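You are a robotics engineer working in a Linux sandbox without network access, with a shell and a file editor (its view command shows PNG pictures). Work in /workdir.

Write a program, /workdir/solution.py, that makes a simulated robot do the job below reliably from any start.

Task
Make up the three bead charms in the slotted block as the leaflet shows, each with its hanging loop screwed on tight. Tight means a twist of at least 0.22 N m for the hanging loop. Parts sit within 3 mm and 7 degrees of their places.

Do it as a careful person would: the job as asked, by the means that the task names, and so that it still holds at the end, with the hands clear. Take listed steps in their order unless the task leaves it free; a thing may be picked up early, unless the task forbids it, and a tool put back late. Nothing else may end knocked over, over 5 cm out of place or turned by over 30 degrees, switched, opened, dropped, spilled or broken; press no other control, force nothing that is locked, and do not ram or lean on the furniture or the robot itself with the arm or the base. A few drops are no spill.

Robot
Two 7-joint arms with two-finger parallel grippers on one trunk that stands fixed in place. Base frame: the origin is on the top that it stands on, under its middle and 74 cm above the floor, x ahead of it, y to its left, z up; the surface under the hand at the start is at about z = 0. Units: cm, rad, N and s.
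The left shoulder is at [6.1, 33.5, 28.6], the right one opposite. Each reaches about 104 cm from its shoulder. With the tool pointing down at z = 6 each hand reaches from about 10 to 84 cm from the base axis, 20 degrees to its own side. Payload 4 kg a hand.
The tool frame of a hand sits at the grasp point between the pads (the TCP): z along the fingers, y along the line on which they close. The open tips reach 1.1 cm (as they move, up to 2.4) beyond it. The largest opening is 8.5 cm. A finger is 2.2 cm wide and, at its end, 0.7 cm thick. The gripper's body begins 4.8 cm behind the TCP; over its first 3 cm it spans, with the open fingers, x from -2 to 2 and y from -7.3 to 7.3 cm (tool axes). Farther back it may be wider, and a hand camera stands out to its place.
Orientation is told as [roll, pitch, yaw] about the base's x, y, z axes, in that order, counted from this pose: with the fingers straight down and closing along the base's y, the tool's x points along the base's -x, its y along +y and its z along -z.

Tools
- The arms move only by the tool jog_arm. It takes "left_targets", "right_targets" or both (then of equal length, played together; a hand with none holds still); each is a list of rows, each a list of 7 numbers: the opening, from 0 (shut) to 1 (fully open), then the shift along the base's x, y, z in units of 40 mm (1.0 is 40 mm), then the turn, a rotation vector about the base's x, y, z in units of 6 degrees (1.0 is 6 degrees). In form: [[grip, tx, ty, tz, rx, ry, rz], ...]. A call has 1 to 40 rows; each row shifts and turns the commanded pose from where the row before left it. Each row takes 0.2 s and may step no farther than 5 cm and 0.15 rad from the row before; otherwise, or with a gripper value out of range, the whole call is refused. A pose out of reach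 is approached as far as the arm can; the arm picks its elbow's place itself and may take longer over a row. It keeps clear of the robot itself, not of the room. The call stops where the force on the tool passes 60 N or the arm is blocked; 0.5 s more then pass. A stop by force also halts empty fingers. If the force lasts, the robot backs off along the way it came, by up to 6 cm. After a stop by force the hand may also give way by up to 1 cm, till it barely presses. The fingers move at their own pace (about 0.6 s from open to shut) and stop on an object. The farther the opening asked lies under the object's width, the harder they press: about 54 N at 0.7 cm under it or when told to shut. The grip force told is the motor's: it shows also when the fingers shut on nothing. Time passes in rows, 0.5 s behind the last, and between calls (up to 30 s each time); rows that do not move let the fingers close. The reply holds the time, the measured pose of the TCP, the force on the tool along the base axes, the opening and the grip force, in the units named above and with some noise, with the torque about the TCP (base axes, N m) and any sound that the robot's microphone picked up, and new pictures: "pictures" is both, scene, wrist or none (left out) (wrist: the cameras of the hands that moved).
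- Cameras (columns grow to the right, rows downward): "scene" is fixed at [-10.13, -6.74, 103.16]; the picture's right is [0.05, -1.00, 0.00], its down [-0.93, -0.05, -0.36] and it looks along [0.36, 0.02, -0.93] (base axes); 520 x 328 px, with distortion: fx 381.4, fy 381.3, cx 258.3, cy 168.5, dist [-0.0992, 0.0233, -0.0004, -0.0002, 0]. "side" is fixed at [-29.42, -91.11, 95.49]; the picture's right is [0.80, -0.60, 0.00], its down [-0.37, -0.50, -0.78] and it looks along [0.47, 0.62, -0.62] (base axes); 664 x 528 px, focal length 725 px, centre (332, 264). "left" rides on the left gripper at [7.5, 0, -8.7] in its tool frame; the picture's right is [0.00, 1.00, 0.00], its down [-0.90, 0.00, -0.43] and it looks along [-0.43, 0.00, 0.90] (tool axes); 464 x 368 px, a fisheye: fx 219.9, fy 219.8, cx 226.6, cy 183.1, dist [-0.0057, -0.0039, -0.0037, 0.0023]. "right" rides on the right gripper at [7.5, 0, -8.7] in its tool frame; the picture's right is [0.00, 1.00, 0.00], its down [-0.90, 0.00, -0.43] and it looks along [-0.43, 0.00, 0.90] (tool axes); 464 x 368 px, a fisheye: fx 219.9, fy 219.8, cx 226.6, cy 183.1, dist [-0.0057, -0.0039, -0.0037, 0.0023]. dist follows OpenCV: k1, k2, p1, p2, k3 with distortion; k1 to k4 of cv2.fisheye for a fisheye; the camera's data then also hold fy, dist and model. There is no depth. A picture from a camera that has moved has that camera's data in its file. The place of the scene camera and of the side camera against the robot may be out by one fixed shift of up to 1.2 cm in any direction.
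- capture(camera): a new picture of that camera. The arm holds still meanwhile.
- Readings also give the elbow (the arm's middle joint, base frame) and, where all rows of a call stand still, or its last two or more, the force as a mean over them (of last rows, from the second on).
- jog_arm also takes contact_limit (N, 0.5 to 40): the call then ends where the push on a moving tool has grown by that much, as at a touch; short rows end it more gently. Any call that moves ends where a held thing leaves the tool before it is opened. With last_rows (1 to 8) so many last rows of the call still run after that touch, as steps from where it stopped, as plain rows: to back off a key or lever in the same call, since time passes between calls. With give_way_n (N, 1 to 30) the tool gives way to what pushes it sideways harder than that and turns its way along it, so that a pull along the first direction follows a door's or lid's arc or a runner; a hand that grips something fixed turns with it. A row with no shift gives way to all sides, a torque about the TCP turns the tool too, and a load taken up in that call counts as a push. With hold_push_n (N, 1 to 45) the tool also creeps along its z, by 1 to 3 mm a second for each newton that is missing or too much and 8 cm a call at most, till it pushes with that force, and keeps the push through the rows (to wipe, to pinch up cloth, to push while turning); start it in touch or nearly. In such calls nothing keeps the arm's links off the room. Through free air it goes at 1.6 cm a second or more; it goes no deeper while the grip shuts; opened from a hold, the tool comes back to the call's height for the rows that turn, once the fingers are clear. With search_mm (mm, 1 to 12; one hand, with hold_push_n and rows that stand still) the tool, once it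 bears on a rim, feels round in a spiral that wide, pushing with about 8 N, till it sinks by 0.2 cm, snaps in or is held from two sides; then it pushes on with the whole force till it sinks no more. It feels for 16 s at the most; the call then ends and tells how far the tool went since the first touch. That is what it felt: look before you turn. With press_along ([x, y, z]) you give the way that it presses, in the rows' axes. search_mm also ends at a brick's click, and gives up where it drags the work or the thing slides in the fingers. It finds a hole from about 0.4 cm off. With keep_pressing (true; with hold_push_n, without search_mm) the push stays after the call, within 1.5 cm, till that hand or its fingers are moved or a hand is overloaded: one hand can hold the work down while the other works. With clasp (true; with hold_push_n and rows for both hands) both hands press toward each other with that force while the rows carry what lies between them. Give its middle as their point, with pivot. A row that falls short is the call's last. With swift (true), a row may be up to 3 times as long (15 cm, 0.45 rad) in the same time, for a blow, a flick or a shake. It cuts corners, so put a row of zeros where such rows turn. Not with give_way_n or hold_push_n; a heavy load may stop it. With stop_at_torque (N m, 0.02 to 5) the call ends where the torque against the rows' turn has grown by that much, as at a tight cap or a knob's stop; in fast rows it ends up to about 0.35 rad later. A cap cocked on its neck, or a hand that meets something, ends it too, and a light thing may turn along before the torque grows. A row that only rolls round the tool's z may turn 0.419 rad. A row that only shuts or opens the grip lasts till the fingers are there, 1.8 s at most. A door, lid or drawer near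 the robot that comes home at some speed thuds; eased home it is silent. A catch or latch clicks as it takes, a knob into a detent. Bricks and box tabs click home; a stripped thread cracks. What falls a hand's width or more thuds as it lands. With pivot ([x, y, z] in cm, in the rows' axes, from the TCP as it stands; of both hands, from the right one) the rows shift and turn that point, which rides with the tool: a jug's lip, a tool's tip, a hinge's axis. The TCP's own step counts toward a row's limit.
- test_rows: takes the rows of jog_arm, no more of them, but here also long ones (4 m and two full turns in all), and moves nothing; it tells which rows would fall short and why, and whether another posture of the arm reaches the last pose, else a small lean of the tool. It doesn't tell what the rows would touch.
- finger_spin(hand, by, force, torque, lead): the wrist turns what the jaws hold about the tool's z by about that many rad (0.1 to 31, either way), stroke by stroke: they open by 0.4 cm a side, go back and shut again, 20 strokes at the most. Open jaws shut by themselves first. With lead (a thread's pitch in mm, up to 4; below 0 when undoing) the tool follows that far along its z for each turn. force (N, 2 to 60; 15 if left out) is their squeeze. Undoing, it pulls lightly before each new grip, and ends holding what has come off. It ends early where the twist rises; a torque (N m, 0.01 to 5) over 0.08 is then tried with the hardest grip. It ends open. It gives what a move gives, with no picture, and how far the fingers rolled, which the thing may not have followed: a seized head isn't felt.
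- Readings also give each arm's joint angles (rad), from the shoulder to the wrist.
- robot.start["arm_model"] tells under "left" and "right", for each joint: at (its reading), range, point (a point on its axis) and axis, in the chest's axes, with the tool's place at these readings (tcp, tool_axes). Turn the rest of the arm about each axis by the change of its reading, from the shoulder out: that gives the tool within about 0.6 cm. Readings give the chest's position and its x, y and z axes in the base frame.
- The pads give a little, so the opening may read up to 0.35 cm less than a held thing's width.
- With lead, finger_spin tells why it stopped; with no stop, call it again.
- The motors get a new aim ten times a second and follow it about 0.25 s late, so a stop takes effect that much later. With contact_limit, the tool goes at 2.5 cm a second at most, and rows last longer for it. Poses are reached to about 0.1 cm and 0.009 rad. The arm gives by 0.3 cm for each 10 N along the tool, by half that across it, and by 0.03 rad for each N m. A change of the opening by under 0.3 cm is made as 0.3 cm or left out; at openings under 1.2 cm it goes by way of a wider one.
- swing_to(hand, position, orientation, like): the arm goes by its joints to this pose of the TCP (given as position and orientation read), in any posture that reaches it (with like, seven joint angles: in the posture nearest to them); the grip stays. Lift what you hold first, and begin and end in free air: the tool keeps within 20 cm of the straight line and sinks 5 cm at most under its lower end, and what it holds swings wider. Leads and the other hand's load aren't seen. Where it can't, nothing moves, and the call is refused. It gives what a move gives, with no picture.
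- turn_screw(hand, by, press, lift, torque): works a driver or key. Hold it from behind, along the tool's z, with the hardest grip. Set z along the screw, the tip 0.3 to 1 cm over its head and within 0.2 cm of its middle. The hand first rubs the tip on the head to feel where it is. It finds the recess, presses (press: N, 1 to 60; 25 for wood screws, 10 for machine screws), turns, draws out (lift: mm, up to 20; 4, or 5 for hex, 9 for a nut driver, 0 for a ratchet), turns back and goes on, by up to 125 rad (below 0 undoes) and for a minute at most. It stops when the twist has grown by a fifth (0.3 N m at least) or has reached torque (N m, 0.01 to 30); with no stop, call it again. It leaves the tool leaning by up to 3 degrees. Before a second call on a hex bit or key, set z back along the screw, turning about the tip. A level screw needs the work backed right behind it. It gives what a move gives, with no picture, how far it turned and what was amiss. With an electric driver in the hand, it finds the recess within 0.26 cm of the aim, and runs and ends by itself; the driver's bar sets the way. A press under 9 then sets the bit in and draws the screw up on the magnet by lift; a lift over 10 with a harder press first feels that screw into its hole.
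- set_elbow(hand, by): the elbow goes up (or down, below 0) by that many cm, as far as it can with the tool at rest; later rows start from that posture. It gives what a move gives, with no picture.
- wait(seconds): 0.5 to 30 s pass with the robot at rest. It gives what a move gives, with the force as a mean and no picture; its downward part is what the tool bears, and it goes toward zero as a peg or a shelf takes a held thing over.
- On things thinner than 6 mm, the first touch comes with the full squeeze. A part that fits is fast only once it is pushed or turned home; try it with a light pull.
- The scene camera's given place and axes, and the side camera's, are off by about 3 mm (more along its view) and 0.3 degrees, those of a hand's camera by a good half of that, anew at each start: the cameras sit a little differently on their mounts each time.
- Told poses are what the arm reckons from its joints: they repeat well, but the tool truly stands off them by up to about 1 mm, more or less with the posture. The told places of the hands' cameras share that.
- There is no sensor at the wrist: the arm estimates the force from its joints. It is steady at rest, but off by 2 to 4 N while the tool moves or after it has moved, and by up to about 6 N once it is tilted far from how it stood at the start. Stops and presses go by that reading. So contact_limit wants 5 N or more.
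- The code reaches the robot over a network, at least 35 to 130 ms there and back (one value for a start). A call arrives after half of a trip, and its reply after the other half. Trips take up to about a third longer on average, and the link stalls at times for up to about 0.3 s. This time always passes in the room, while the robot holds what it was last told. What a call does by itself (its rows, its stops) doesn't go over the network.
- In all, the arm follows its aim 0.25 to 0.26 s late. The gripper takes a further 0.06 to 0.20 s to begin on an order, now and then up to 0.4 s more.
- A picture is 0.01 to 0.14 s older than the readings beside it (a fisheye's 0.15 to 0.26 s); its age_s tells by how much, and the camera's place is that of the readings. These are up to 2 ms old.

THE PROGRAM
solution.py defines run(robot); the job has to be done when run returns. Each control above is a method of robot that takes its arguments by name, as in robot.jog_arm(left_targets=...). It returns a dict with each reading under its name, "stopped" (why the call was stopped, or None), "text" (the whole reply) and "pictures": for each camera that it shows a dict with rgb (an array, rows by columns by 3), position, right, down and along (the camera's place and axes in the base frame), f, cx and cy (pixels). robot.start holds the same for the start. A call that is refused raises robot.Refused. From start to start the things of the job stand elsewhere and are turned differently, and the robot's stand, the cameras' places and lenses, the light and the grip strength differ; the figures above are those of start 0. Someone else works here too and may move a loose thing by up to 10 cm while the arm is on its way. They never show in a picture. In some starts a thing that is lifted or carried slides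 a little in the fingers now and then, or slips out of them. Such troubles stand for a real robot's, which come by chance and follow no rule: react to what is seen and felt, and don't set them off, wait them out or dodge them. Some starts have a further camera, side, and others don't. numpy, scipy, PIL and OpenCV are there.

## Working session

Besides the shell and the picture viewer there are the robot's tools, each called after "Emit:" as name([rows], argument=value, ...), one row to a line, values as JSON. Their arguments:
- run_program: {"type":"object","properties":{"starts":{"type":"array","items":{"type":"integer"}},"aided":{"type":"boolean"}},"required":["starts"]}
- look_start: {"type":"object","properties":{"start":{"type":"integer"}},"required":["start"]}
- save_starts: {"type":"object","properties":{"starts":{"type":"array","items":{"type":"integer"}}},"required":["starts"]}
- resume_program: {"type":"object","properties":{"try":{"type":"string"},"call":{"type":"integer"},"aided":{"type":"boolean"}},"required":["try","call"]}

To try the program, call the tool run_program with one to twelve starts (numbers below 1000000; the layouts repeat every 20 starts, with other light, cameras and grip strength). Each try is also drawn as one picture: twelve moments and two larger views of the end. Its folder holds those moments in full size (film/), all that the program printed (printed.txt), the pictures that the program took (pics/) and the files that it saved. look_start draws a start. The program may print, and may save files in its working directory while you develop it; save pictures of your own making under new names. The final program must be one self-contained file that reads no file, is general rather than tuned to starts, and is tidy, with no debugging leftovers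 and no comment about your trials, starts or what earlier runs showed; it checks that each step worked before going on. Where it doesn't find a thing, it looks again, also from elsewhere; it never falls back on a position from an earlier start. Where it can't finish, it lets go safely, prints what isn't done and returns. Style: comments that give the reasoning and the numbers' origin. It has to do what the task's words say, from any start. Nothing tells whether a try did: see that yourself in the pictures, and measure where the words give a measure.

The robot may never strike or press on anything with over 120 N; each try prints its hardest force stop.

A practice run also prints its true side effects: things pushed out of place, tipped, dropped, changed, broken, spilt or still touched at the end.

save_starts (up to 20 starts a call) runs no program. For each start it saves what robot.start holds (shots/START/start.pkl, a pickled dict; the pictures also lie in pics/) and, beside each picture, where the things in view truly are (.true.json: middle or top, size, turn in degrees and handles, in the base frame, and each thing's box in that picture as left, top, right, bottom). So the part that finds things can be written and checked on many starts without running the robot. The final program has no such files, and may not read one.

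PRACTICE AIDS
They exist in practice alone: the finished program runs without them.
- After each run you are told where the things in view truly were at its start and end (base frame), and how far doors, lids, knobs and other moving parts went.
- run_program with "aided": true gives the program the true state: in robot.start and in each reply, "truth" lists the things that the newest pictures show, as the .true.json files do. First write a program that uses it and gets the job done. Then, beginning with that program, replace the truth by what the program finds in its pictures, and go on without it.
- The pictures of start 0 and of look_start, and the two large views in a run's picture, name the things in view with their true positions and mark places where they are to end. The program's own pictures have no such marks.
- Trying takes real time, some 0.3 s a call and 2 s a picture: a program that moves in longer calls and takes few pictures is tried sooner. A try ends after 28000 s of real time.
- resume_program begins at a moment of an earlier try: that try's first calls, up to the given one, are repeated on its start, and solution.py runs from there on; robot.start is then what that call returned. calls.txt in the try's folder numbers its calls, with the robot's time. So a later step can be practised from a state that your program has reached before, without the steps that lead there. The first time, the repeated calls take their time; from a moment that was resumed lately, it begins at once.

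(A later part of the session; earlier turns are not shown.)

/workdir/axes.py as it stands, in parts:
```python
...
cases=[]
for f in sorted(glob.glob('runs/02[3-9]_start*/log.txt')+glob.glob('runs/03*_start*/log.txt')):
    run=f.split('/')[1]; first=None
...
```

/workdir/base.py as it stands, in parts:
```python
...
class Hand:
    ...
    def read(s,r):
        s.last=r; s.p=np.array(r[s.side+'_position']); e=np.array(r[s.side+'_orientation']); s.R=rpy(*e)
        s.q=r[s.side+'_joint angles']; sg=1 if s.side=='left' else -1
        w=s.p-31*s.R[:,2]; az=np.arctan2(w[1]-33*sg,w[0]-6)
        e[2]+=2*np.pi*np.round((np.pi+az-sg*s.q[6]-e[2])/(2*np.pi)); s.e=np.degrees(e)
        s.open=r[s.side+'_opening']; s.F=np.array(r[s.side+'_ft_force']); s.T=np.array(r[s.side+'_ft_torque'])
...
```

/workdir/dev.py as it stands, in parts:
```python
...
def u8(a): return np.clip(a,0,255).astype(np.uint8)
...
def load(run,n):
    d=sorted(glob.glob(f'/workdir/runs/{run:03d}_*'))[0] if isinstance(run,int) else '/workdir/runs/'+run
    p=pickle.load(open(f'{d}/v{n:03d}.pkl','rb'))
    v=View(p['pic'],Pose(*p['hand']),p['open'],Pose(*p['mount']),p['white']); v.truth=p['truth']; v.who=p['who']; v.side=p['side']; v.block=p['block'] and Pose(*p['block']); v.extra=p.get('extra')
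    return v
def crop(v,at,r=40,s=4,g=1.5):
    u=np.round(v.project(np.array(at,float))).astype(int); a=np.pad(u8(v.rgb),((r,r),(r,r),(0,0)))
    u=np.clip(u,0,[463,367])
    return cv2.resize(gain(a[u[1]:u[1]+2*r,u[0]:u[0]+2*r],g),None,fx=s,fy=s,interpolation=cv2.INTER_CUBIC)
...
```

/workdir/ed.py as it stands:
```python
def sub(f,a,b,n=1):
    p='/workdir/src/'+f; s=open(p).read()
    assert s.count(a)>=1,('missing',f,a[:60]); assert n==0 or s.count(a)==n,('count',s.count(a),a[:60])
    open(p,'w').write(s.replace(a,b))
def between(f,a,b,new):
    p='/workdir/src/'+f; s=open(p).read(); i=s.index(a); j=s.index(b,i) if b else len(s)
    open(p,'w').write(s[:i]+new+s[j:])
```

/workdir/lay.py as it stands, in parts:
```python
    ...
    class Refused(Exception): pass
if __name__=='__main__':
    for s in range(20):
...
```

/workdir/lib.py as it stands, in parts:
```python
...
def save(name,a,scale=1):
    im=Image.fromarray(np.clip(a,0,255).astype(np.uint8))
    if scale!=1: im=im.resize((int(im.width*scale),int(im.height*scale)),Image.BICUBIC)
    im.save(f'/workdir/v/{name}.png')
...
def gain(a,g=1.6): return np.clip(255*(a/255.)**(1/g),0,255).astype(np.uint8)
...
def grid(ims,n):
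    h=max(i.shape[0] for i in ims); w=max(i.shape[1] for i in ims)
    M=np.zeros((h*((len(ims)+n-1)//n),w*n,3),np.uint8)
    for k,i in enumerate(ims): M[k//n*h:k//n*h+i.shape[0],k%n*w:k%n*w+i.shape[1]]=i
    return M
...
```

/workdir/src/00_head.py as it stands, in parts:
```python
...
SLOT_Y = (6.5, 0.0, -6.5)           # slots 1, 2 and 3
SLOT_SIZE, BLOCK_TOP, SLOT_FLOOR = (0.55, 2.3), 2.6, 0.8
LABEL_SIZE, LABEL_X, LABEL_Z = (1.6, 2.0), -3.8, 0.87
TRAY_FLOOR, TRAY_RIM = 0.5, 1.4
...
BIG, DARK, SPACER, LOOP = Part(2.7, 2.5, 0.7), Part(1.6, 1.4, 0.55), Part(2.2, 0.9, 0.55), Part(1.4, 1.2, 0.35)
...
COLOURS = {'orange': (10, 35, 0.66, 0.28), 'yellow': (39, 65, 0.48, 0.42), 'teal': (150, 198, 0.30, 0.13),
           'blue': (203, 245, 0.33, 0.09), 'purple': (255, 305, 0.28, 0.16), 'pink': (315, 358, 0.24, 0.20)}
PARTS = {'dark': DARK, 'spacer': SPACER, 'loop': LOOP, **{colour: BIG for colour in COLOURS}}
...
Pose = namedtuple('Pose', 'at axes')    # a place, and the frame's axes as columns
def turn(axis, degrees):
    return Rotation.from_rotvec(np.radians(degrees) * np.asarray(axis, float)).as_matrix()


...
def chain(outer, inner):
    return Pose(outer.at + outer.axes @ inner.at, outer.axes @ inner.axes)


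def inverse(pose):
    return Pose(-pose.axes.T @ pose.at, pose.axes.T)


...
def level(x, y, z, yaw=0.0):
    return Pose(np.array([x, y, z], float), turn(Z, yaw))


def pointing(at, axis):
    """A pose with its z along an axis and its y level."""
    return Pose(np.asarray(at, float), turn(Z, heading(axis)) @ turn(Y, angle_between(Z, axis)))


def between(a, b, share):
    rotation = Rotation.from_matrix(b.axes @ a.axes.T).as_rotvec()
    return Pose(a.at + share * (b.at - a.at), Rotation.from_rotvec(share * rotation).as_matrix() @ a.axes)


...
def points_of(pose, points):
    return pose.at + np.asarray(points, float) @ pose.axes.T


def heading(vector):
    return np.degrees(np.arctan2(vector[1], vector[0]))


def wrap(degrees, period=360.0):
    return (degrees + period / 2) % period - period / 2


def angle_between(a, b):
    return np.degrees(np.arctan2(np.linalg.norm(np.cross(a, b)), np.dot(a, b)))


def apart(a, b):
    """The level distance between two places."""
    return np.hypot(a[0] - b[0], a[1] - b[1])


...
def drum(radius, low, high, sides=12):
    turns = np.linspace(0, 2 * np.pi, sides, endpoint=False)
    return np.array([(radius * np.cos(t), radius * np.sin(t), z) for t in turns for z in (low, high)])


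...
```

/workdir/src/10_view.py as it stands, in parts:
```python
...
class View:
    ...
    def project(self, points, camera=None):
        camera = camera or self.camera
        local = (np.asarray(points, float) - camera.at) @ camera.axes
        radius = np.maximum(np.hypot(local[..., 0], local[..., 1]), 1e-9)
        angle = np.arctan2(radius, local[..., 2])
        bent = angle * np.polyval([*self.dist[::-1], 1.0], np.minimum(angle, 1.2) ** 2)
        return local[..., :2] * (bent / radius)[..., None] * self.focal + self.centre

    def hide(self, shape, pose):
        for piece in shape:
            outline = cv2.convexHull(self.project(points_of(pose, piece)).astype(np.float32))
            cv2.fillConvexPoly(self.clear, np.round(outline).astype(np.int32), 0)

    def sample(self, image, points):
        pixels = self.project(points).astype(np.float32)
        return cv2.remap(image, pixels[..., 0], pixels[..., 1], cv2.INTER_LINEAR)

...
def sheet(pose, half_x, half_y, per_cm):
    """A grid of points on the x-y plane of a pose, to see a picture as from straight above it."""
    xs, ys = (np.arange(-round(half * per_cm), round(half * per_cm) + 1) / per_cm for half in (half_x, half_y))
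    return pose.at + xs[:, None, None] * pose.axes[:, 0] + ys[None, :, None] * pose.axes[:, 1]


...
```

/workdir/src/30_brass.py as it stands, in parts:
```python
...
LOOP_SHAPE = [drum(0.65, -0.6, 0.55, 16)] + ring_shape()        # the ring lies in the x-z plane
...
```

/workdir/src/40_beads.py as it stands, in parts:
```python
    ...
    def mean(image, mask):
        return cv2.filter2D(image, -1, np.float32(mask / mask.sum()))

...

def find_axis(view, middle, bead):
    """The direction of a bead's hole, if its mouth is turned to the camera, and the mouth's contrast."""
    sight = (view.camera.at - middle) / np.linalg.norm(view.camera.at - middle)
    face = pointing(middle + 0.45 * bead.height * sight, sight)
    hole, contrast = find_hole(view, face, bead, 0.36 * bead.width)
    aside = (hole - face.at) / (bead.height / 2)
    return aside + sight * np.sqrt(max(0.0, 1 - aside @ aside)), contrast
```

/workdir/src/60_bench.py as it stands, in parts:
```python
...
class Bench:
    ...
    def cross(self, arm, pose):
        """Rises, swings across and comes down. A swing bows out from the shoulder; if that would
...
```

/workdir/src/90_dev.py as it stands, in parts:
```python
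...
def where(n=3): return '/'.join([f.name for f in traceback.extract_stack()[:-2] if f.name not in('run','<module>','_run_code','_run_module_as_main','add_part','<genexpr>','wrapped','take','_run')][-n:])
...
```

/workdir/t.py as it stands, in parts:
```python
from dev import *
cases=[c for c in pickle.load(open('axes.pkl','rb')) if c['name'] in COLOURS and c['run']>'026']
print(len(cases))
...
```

View /workdir/v/a.png

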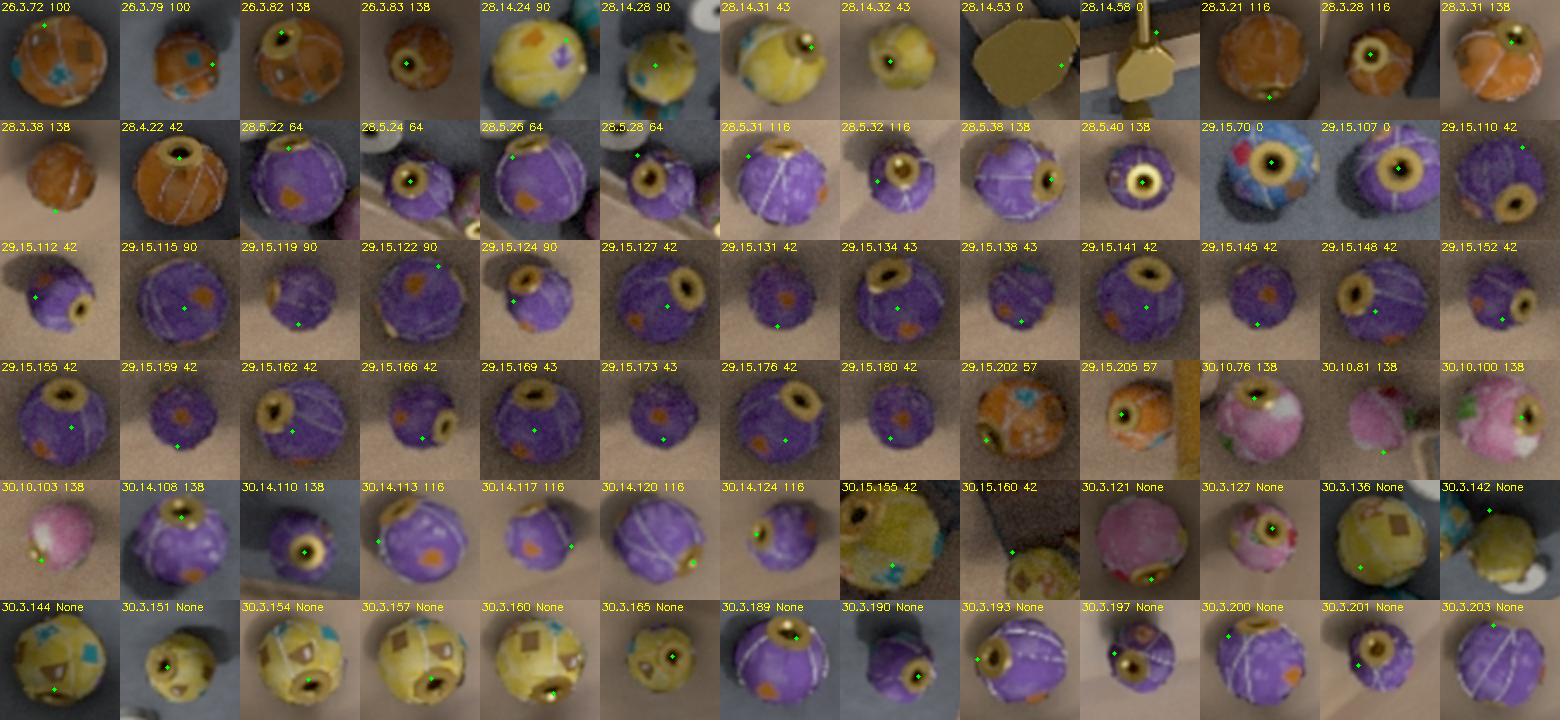

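```bash
cd /workdir; cat > newaxis.py <<'E'
from dev import *
def on_mat(view, middle, radius):
    red, _, blue = np.log(view.sample(view.rgb, points_of(level(*middle[:2], 0.8), drum(radius + 0.4, 0, 0, 24))[None])[0] + 12).T
    return np.mean(red - blue < 0.03)
AXES = np.array([turn(Z, b) @ turn(Y, t) @ Z for t in range(0, 91, 3) for b in np.arange(0, 360, 3 / max(np.sin(np.radians(t)), 0.05))])
def mouths(view, middle, bead):
    sight = (view.camera.at - middle) / np.linalg.norm(view.camera.at - middle)
    axes = AXES * np.where(AXES @ sight < 0, -1, 1)[:, None]
    across = np.cross(axes, sight + 1e-3); across /= np.linalg.norm(across, axis=1, keepdims=True)
    turns = np.linspace(0, 2 * np.pi, 12, endpoint=False)[None, :, None]
    spokes = across[:, None] * np.cos(turns) + np.cross(axes, across)[:, None] * np.sin(turns)
    def ring(image, radius, sunk=0.0):
        return view.sample(image, middle + (bead.height / 2 - sunk) * axes[:, None] + radius * spokes)
    def all_round(steps): return np.sort(steps, axis=1)[:, 1:7].mean(1)
    shade = np.log(view.rgb[..., :2].mean(2) + 10)
    lip = bead.hole / 2 + 0.17
    score = all_round(ring(shade, lip) - ring(shade, 0.2 * bead.hole, P[0]))
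    if bead is BIG:
        r,g,b = cv2.split(np.log(view.rgb+12))
        gold = np.exp(-0.5*(((r-g)-P[1])/0.12)**2) * np.clip(((g-b)-0.15)/0.4,0,1)
        score = score + P[2]*all_round(ring(gold, lip) - ring(gold, 1.0, 0.35))
    return np.clip(score,0,None) * np.clip(axes @ sight / 0.4, 0.0, 1)
P=[0.0,0.2,0.7]
def solve(c):
    vs=[load(c['run'],n) for n in c['views']]; bead=PARTS[c['name']]
    mat=on_mat(vs[0],c['at'],bead.width/2)>0.15
    mid=np.r_[c['at'][:2],0.5*mat+0.48*bead.width]
    ss=[mouths(v,mid,bead) for v in vs]; s=sum(ss); k=s.argmax()
    return vs,mid,AXES[k],[x[k] for x in ss],AXES[ss[0].argmax()],ss[0].max()
if __name__=='__main__':
  big=sys.argv[1]=='big'
  cases=[c for c in pickle.load(open('axes.pkl','rb')) if (c['name'] in COLOURS)==big and (not c['true'] or apart(c['true'][0],c['at'])<0.6)]
  ims=[]; err=[]
  for c in cases:
    vs,mid,a,sc,a0,s0=solve(c); t=angle_between(a,Z)
    if c['true']: err.append((round(t-min(c['true'][1],180-c['true'][1])),round(max(sc),2),round(c['true'][0][2]-mid[2],1)))
    k=1+int(np.argmax(sc[1:])) if len(sc)>1 else 0
    for v,s in ((vs[0],sc[0]),(vs[k],sc[k])):
        r=30 if big else 20
        im=crop(v,mid,r=r,s=60//r,g=1.5 if big else 2.2)
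        e=a*np.sign(a@(v.camera.at-mid))
        u=v.project(mid+PARTS[c['name']].height/2*e)-np.round(v.project(mid))+r
        cv2.circle(im,tuple(((u+.5)*(60//r)).astype(int).tolist()),2,(0,255,0),-1)
        cv2.putText(im,f"{t:.0f}/{c['true'] and c['true'][1]} {s:.2f}",(1,10),0,0.35,(255,255,0)); ims.append(im)
  print(len(cases),[tuple(map(float,e)) for e in err]); save('a',grid(ims[-84:],14))
E
python3 newaxis.py big | sed 's/\.0,/,/g; s/ //g'
```

```text
46[(-5,1.34,0.1),(13,1.28,-0.5),(-6,0.99,0.1),(-7,1.02,0.1),(-3,2.06,0.0),(-8,1.61,0.1),(-3,1.73,0.0),(-63,0.33,0.1),(-4,0.9,0.0),(-10,1.84,0.1),(-3,1.57,0.0),(-3,2.1,0.0),(-4,1.93,0.1),(-1,1.81,0.1),(-7,1.13,0.1),(-3,2.02,0.0),(-3,1.41,0.0),(-6,0.69,0.1),(-6,0.86,0.1),(0,1.69,0.0),(-4,1.45,0.0),(-3,1.41,0.0),(-3,1.35,0.0),(-3,1.57,0.0),(0,1.08,0.0),(-1,1.18,0.0),(0,1.63,0.0),(-3,1.44,0.1),(-3,1.36,0.0),(0,1.37,0.0),(0,1.68,0.0),(14,0.49,0.1),(-4,1.27,0.1),(-12,0.37,2.6),(-3,1.96,0.0),(-1,1.78,0.0)]
```

View /workdir/v/a.png

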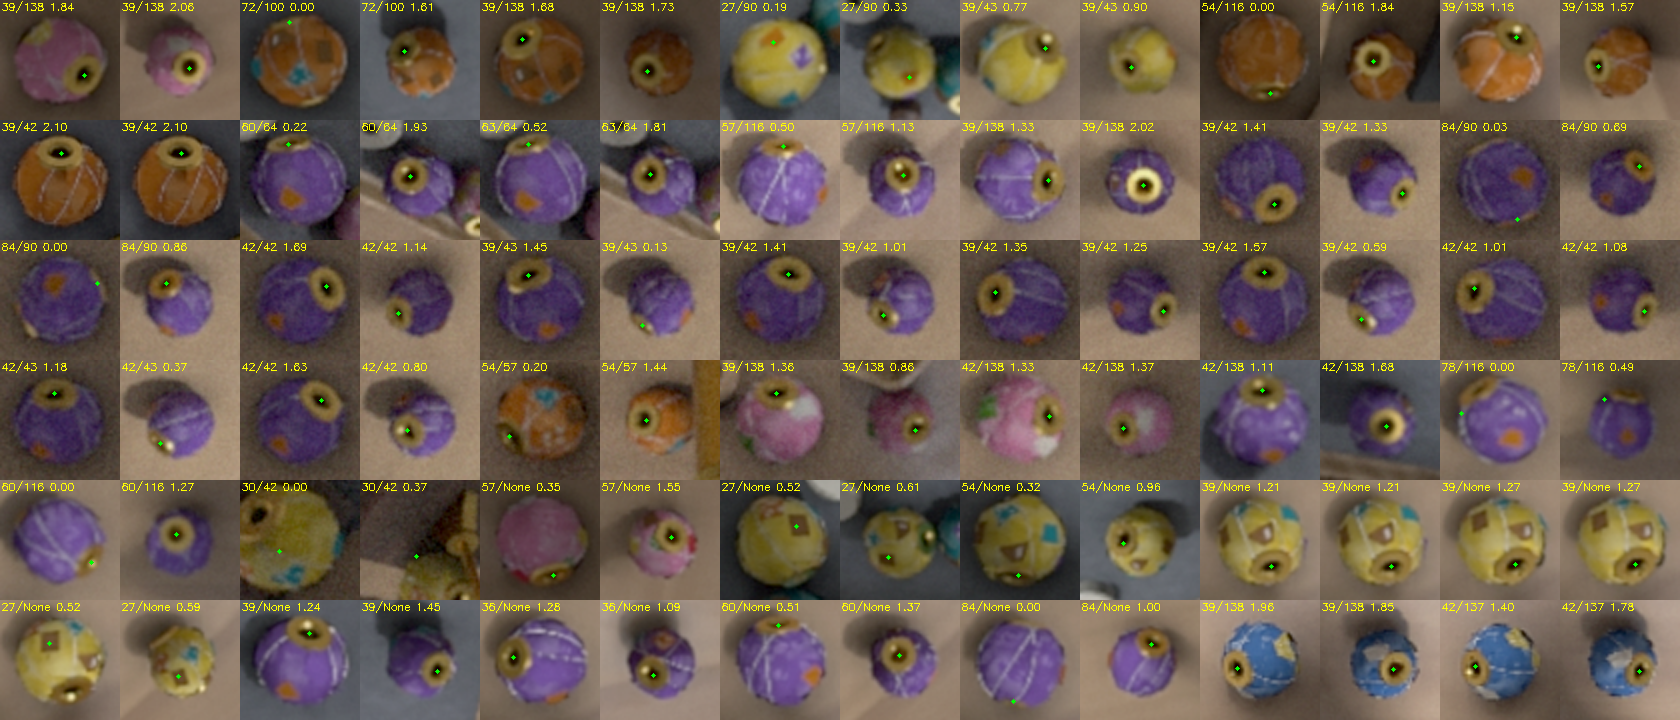

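```bash
cd /workdir; sed -i 's/s=sum(ss); k=s.argmax()/s=sum(x**4 for x in ss); k=s.argmax()/; s/(bead.height \/ 2 - sunk)/(0.47 * bead.height - sunk)/' newaxis.py; python3 newaxis.py big | sed 's/\.0,/,/g; s/ //g; s/,0\.[01])/)/g';  python3 newaxis.py dark | sed 's/\.0,/,/g; s/ //g; s/,-\?0\.[01])/)/g'
```

```text
46[(-2,1.56),(16,1.47,-0.5),(-3,1.03),(-4,1.06),(-3,2.09),(-5,1.65),(0,1.7),(-6,0.46),(-1,1.19),(-7,1.91),(0,1.63),(3,2.19),(-4,1.97),(-1,1.87),(-4,1.22),(-3,2.07),(3,1.61),(-3,0.78),(-3,0.92),(3,1.83),(-1,1.55),(3,1.75),(-3,1.58),(0,1.68),(0,1.58),(2,1.31),(3,1.7),(-3,1.77),(0,1.48),(3,1.45),(0,1.85),(11,0.44),(-4,1.25),(-36,0.49,2.6),(0,1.9),(2,2.12)]
13[(-12,0.63),(-12,0.73),(-6,1.06),(-3,1.01),(-12,0.81),(11,0.79),(-6,0.63),(-15,0.9),(-3,0.67),(-18,0.77),(36,1.72),(-3,0.97)]
```

View /workdir/v/a.png

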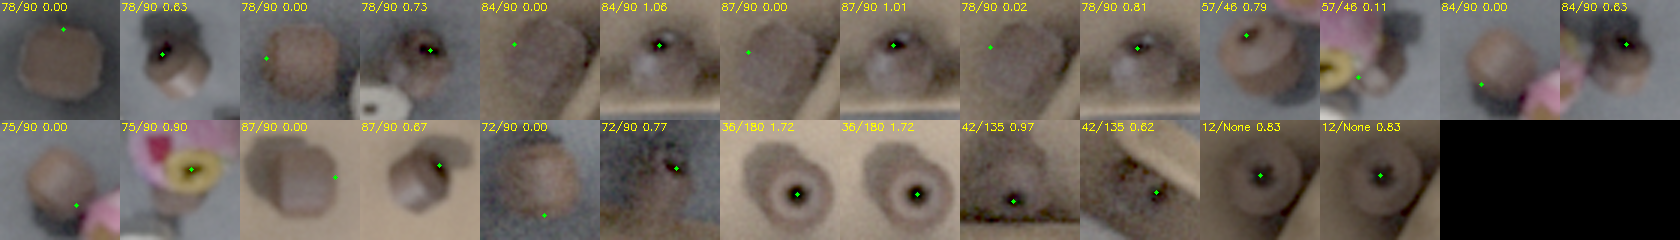

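```bash
cd /workdir; cat > e1.py <<'E'
from ed import *
between('src/40_beads.py','def find_axis(',None,'') if False else None
s=open('src/40_beads.py').read()
s=s[:s.index('def find_axis(')]+'''def hole_directions():
    """Directions 3 degrees apart, from upright to level."""
    return np.array([turn(Z, bearing) @ turn(Y, tilt) @ Z for tilt in range(0, 91, 3)
                     for bearing in np.arange(0, 360, 3 / max(np.sin(np.radians(tilt)), 0.05))])


def mouths(view, middle, bead, axes):
    """For each direction of a bead's hole, how much the nearer end looks like its mouth: dark, in a
    lighter lip that on a big bead is a brass eyelet. Flecks give 0.6 at most, an open view over 1."""
    sight = (view.camera.at - middle) / np.linalg.norm(view.camera.at - middle)
    axes = axes * np.where(axes @ sight < 0, -1, 1)[:, None]
    across = np.cross(axes, sight + 1e-3)
    across /= np.linalg.norm(across, axis=1, keepdims=True)
    turns = np.linspace(0, 2 * np.pi, 12, endpoint=False)[None, :, None]
    spokes = across[:, None] * np.cos(turns) + np.cross(axes, across)[:, None] * np.sin(turns)

    def ring(image, radius, sunk=0.0):
        return view.sample(image, middle + (0.47 * bead.height - sunk) * axes[:, None] + radius * spokes)

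    def all_round(steps):
        return np.sort(steps, axis=1)[:, 1:7].mean(1)

    red, green, blue = cv2.split(np.log(view.rgb + 12))
    lip = bead.hole / 2 + 0.17
    score = all_round(ring(red + green, lip) - ring(red + green, 0.2 * bead.hole)) / 2
    if bead is BIG:
        gold = np.exp(-0.5 * ((red - green - 0.2) / 0.12) ** 2) * np.clip((green - blue - 0.15) / 0.4, 0, 1)
        score += 0.7 * all_round(ring(gold, lip) - ring(gold, 1.0, 0.35))
    return score.clip(0) * np.minimum(axes @ sight / 0.4, 1) * ring(view.clear, lip).min(1)


class Ground:
    """What a loose part lies on and how much room there is about it, from a view down on it."""
    PER_CM, HALF = 10, 7

    def __init__(self, view, shape, pose, block):
        self.corner = pose.at[:2] - self.HALF
        cells = sheet(level(*pose.at[:2], 1.0), self.HALF, self.HALF, self.PER_CM)
        aside = self.distance(view.sample(view.cover(shape, pose), cells) > 0.5)
        red, green, blue = cv2.split(view.sample(np.log(cv2.GaussianBlur(view.rgb, (0, 0), 1.2) + 12), cells))
        near, mat = (aside > 0.2) & (aside < 0.6), red - blue < 0.03
        on_mat = mat[near].mean() > 0.15
        # Things differ from the ground in colour or by being lighter; what is only darker is a shadow.
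        looks = np.dstack([red - blue, red + blue - 2 * green, green])
        tint, ruddy, light = cv2.split(looks - np.median(looks[near & (mat == on_mat)], axis=0))
        taken = (np.hypot(tint, ruddy) > 0.17) | (on_mat & (light > 0.7))
        if not on_mat:      # a tray's rim is wood like the table, and 0.7 cm wide
            taken |= self.distance(mat & (aside > 0.4)) < 0.7
        x, y, _ = cv2.split(points_of(inverse(block), cells))
        over_block = (np.abs(x) < BLOCK_SIZE[0] / 2) & (np.abs(y) < BLOCK_SIZE[1] / 2)
        on_block = over_block[len(cells) // 2, len(cells) // 2]
        taken = np.zeros_like(taken) if on_block else (taken & (aside > 0.25)) | over_block
        self.floor = BLOCK_TOP if on_block else TRAY_FLOOR * on_mat
        self.map = np.minimum(self.distance(taken), self.HALF) - self.distance(~taken)

    def distance(self, mask):
        return cv2.distanceTransform(np.uint8(~mask), cv2.DIST_L2, 5) / self.PER_CM

    def room(self, points):
        """How far each point is from anything else; below 0 if it is over something."""
        cells = np.clip(np.round((points[:, :2] - self.corner) * self.PER_CM), 0, len(self.map) - 1).astype(int)
        return self.map[cells[:, 0], cells[:, 1]]


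'''
open('src/40_beads.py','w').write(s)
sub('src/10_view.py','''    def hide(self, shape, pose):
        for piece in shape:
            outline = cv2.convexHull(self.project(points_of(pose, piece)).astype(np.float32))
            cv2.fillConvexPoly(self.clear, np.round(outline).astype(np.int32), 0)
''','''    def cover(self, shape, pose):
        """1 where a shape is in the picture, and 0 elsewhere."""
        mask = np.zeros_like(self.clear)
        for piece in shape:
            outline = cv2.convexHull(self.project(points_of(pose, piece)).astype(np.float32))
            cv2.fillConvexPoly(mask, np.round(outline).astype(np.int32), 1)
        return mask

    def hide(self, shape, pose):
        self.clear *= 1 - self.cover(shape, pose)
''')
sub('src/00_head.py',"SLOT_SIZE, BLOCK_TOP, SLOT_FLOOR = (0.55, 2.3), 2.6, 0.8","BLOCK_SIZE, BLOCK_TOP = (5.0, 20.0), 2.6\nSLOT_SIZE, SLOT_FLOOR = (0.55, 2.3), 0.8")
E
cp -r src src_030; python3 e1.py; cat > gr.py <<'E'
import re,random
from dev import *
cases=[]
for f in sorted(glob.glob('runs/029_start*/log.txt')+glob.glob('runs/03*_start*/log.txt')):
    run=f.split('/')[1]; first=None
    for l in open(f):
        m=re.match(r'\[\d+s v(\d+)\] look .*examine_(bead|loop)/view_down',l)
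        if m: first=int(m[1])
        m=re.match(r'\[\d+s v(\d+)\] found (\w+) <\[([^]]*)\] z\[([^]]*)\] h(\S+)>',l)
        if m and m[2]!='bar' and first is not None:
            at=np.array(m[3].split(),float); z=np.array(m[4].split(','),float); p=pointing(at,z)
            if m[2]=='loop':
                k=min(range(0,360,5),key=lambda k:abs(wrap(heading((p.axes@turn(Z,k))[:,1])-90-float(m[5])))); p=Pose(at,p.axes@turn(Z,k))
            cases.append((run,first,m[2],p))
def shape_of(name): b=PARTS[name]; return LOOP_SHAPE if name=='loop' else [drum(b.width/2,-0.1,0.1)]
if __name__=='__main__':
    random.seed(int(sys.argv[1])); random.shuffle(cases); ims=[]; n=[0,0]
    for run,k,name,p in cases:
        v=load(run,k); g=Ground(v,shape_of(name),p,v.block); odd=g.floor!=0.5 or p.axes[2,2]<0.9
        if n[int(odd)]>=(14,30)[int(odd)]: continue
        n[int(odd)]+=1
        im=gain(u8(v.sample(v.rgb,sheet(level(*p.at[:2],1.0),7,7,10))),1.6).copy()
        e=(g.map<0)&(g.map>-0.15); im[e]=(255,0,0); im[g.map<0,0]=np.minimum(255,im[g.map<0,0].astype(int)+50)
        cv2.putText(im,f'{run[1:3]}.{run[9:]}.{k} {g.floor}',(1,10),0,0.35,(255,255,0)); ims.append(im)
        if sum(n)==44: break
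    save('a',grid(ims,11))
E
python3 gr.py 1
```

```text
Traceback (most recent call last):
  File "/workdir/e1.py", line 70, in <module>
    sub('src/10_view.py','''    def hide(self, shape, pose):
    ~~~^^^^^^^^^^^^^^^^^^^^^^^^^^^^^^^^^^^^^^^^^^^^^^^^^^^^^
  File "/workdir/ed.py", line 2, in sub
    p='/workdir/src/'+f; s=open(p).read()
                           ~~~~^^^
FileNotFoundError: [Errno 2] No such file or directory: '/workdir/src/src/10_view.py'
Traceback (most recent call last):
  File "/workdir/gr.py", line 19, in <module>
    v=load(run,k); g=Ground(v,shape_of(name),p,v.block); odd=g.floor!=0.5 or p.axes[2,2]<0.9
                     ~~~~~~^^^^^^^^^^^^^^^^^^^^^^^^^^^^
  File "sol", line 661, in __init__
AttributeError: 'View' object has no attribute 'cover'
```

View /workdir/v/a.png

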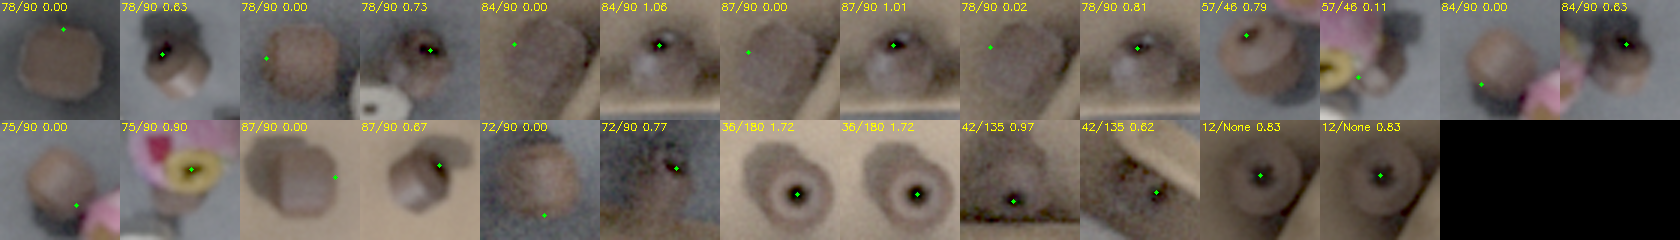

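```bash
cd /workdir; python3 - <<'E'
s=open('e1.py').read()
s='from ed import *\n'+s[s.index("sub('src/10_view.py'"):].replace("sub('src/","sub('")
exec(s)
E
python3 gr.py 1
```

```text
(no output)
```

View /workdir/v/a.png

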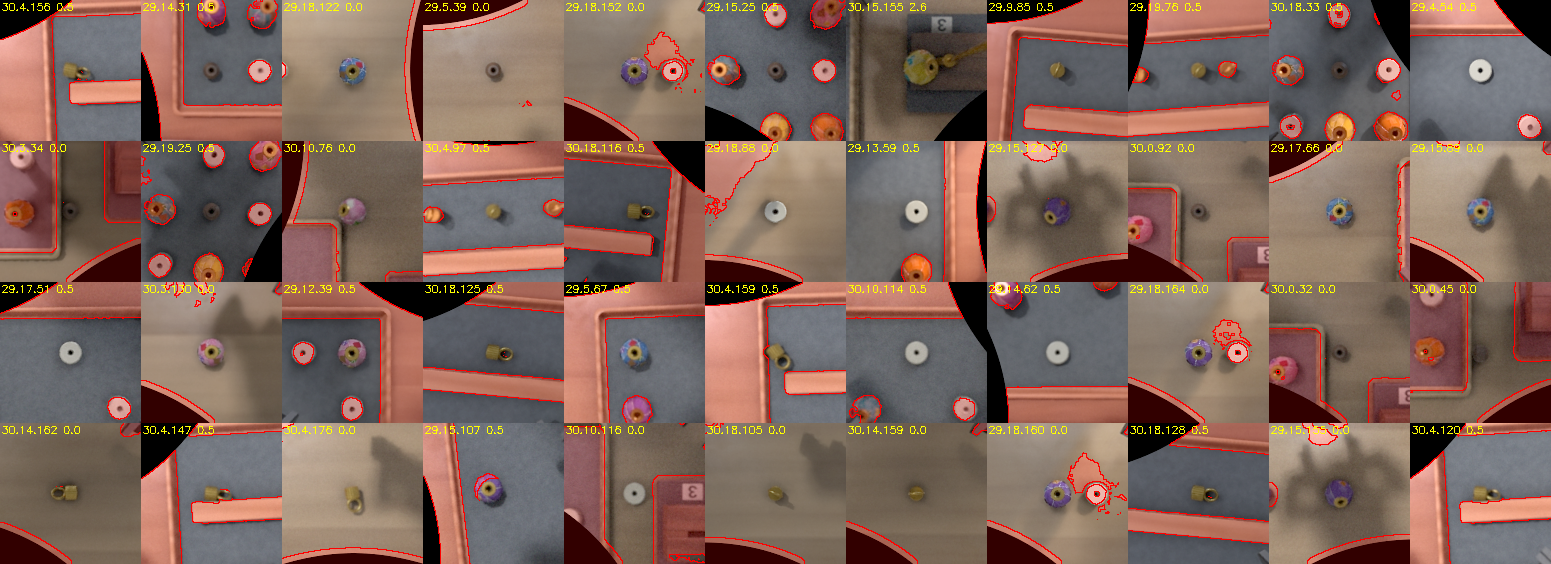

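```bash
cd /workdir; grep -n 'look.*calibrate' runs/030_start14/log.txt | head -4 | cut -c1-110; cat > t.py <<'E'
from dev import *
b=load('030_start14',20).block; ims=[]
v=load('030_start14',1)
for z in (2.6,0.8,0.0):
    im=gain(u8(v.sample(v.rgb,sheet(chain(b,level(0,0,z)),7,12,20))),1.6).copy()
    for k in range(-6,7): cv2.line(im,(0,140+20*k),(12 if k else 30,140+20*k),(0,255,0)); cv2.line(im,(150,140+20*k),(156,140+20*k),(0,255,0))
    for k in range(-11,12): cv2.line(im,(240+20*k,135),(240+20*k,140 if k%5 else 150),(0,255,0))
    ims.append(im)
save('a',np.hstack(ims))
E
python3 t.py
```

```text
3:[45s v1] look _stress_run/find_block/calibrate l [24.73 -5.54 15.73] [118. -12.   0.] q[63 34 -2 91  1 68 -3
4:[50s v2] look _stress_run/find_block/calibrate l [29.35 -9.44  7.87] [-3.  0. -0.] q[ 41  44 -32  96  29  49
5:[54s v3] look _stress_run/find_block/calibrate l [24.26 -5.97  7.88] [117.  -0.   0.] q[ 65  34   1 107  -1 
6:[59s v4] look _stress_run/find_block/calibrate l [ 24.1  -12.08   7.84] [-123.    0.   -0.] q[  89   43   34
```

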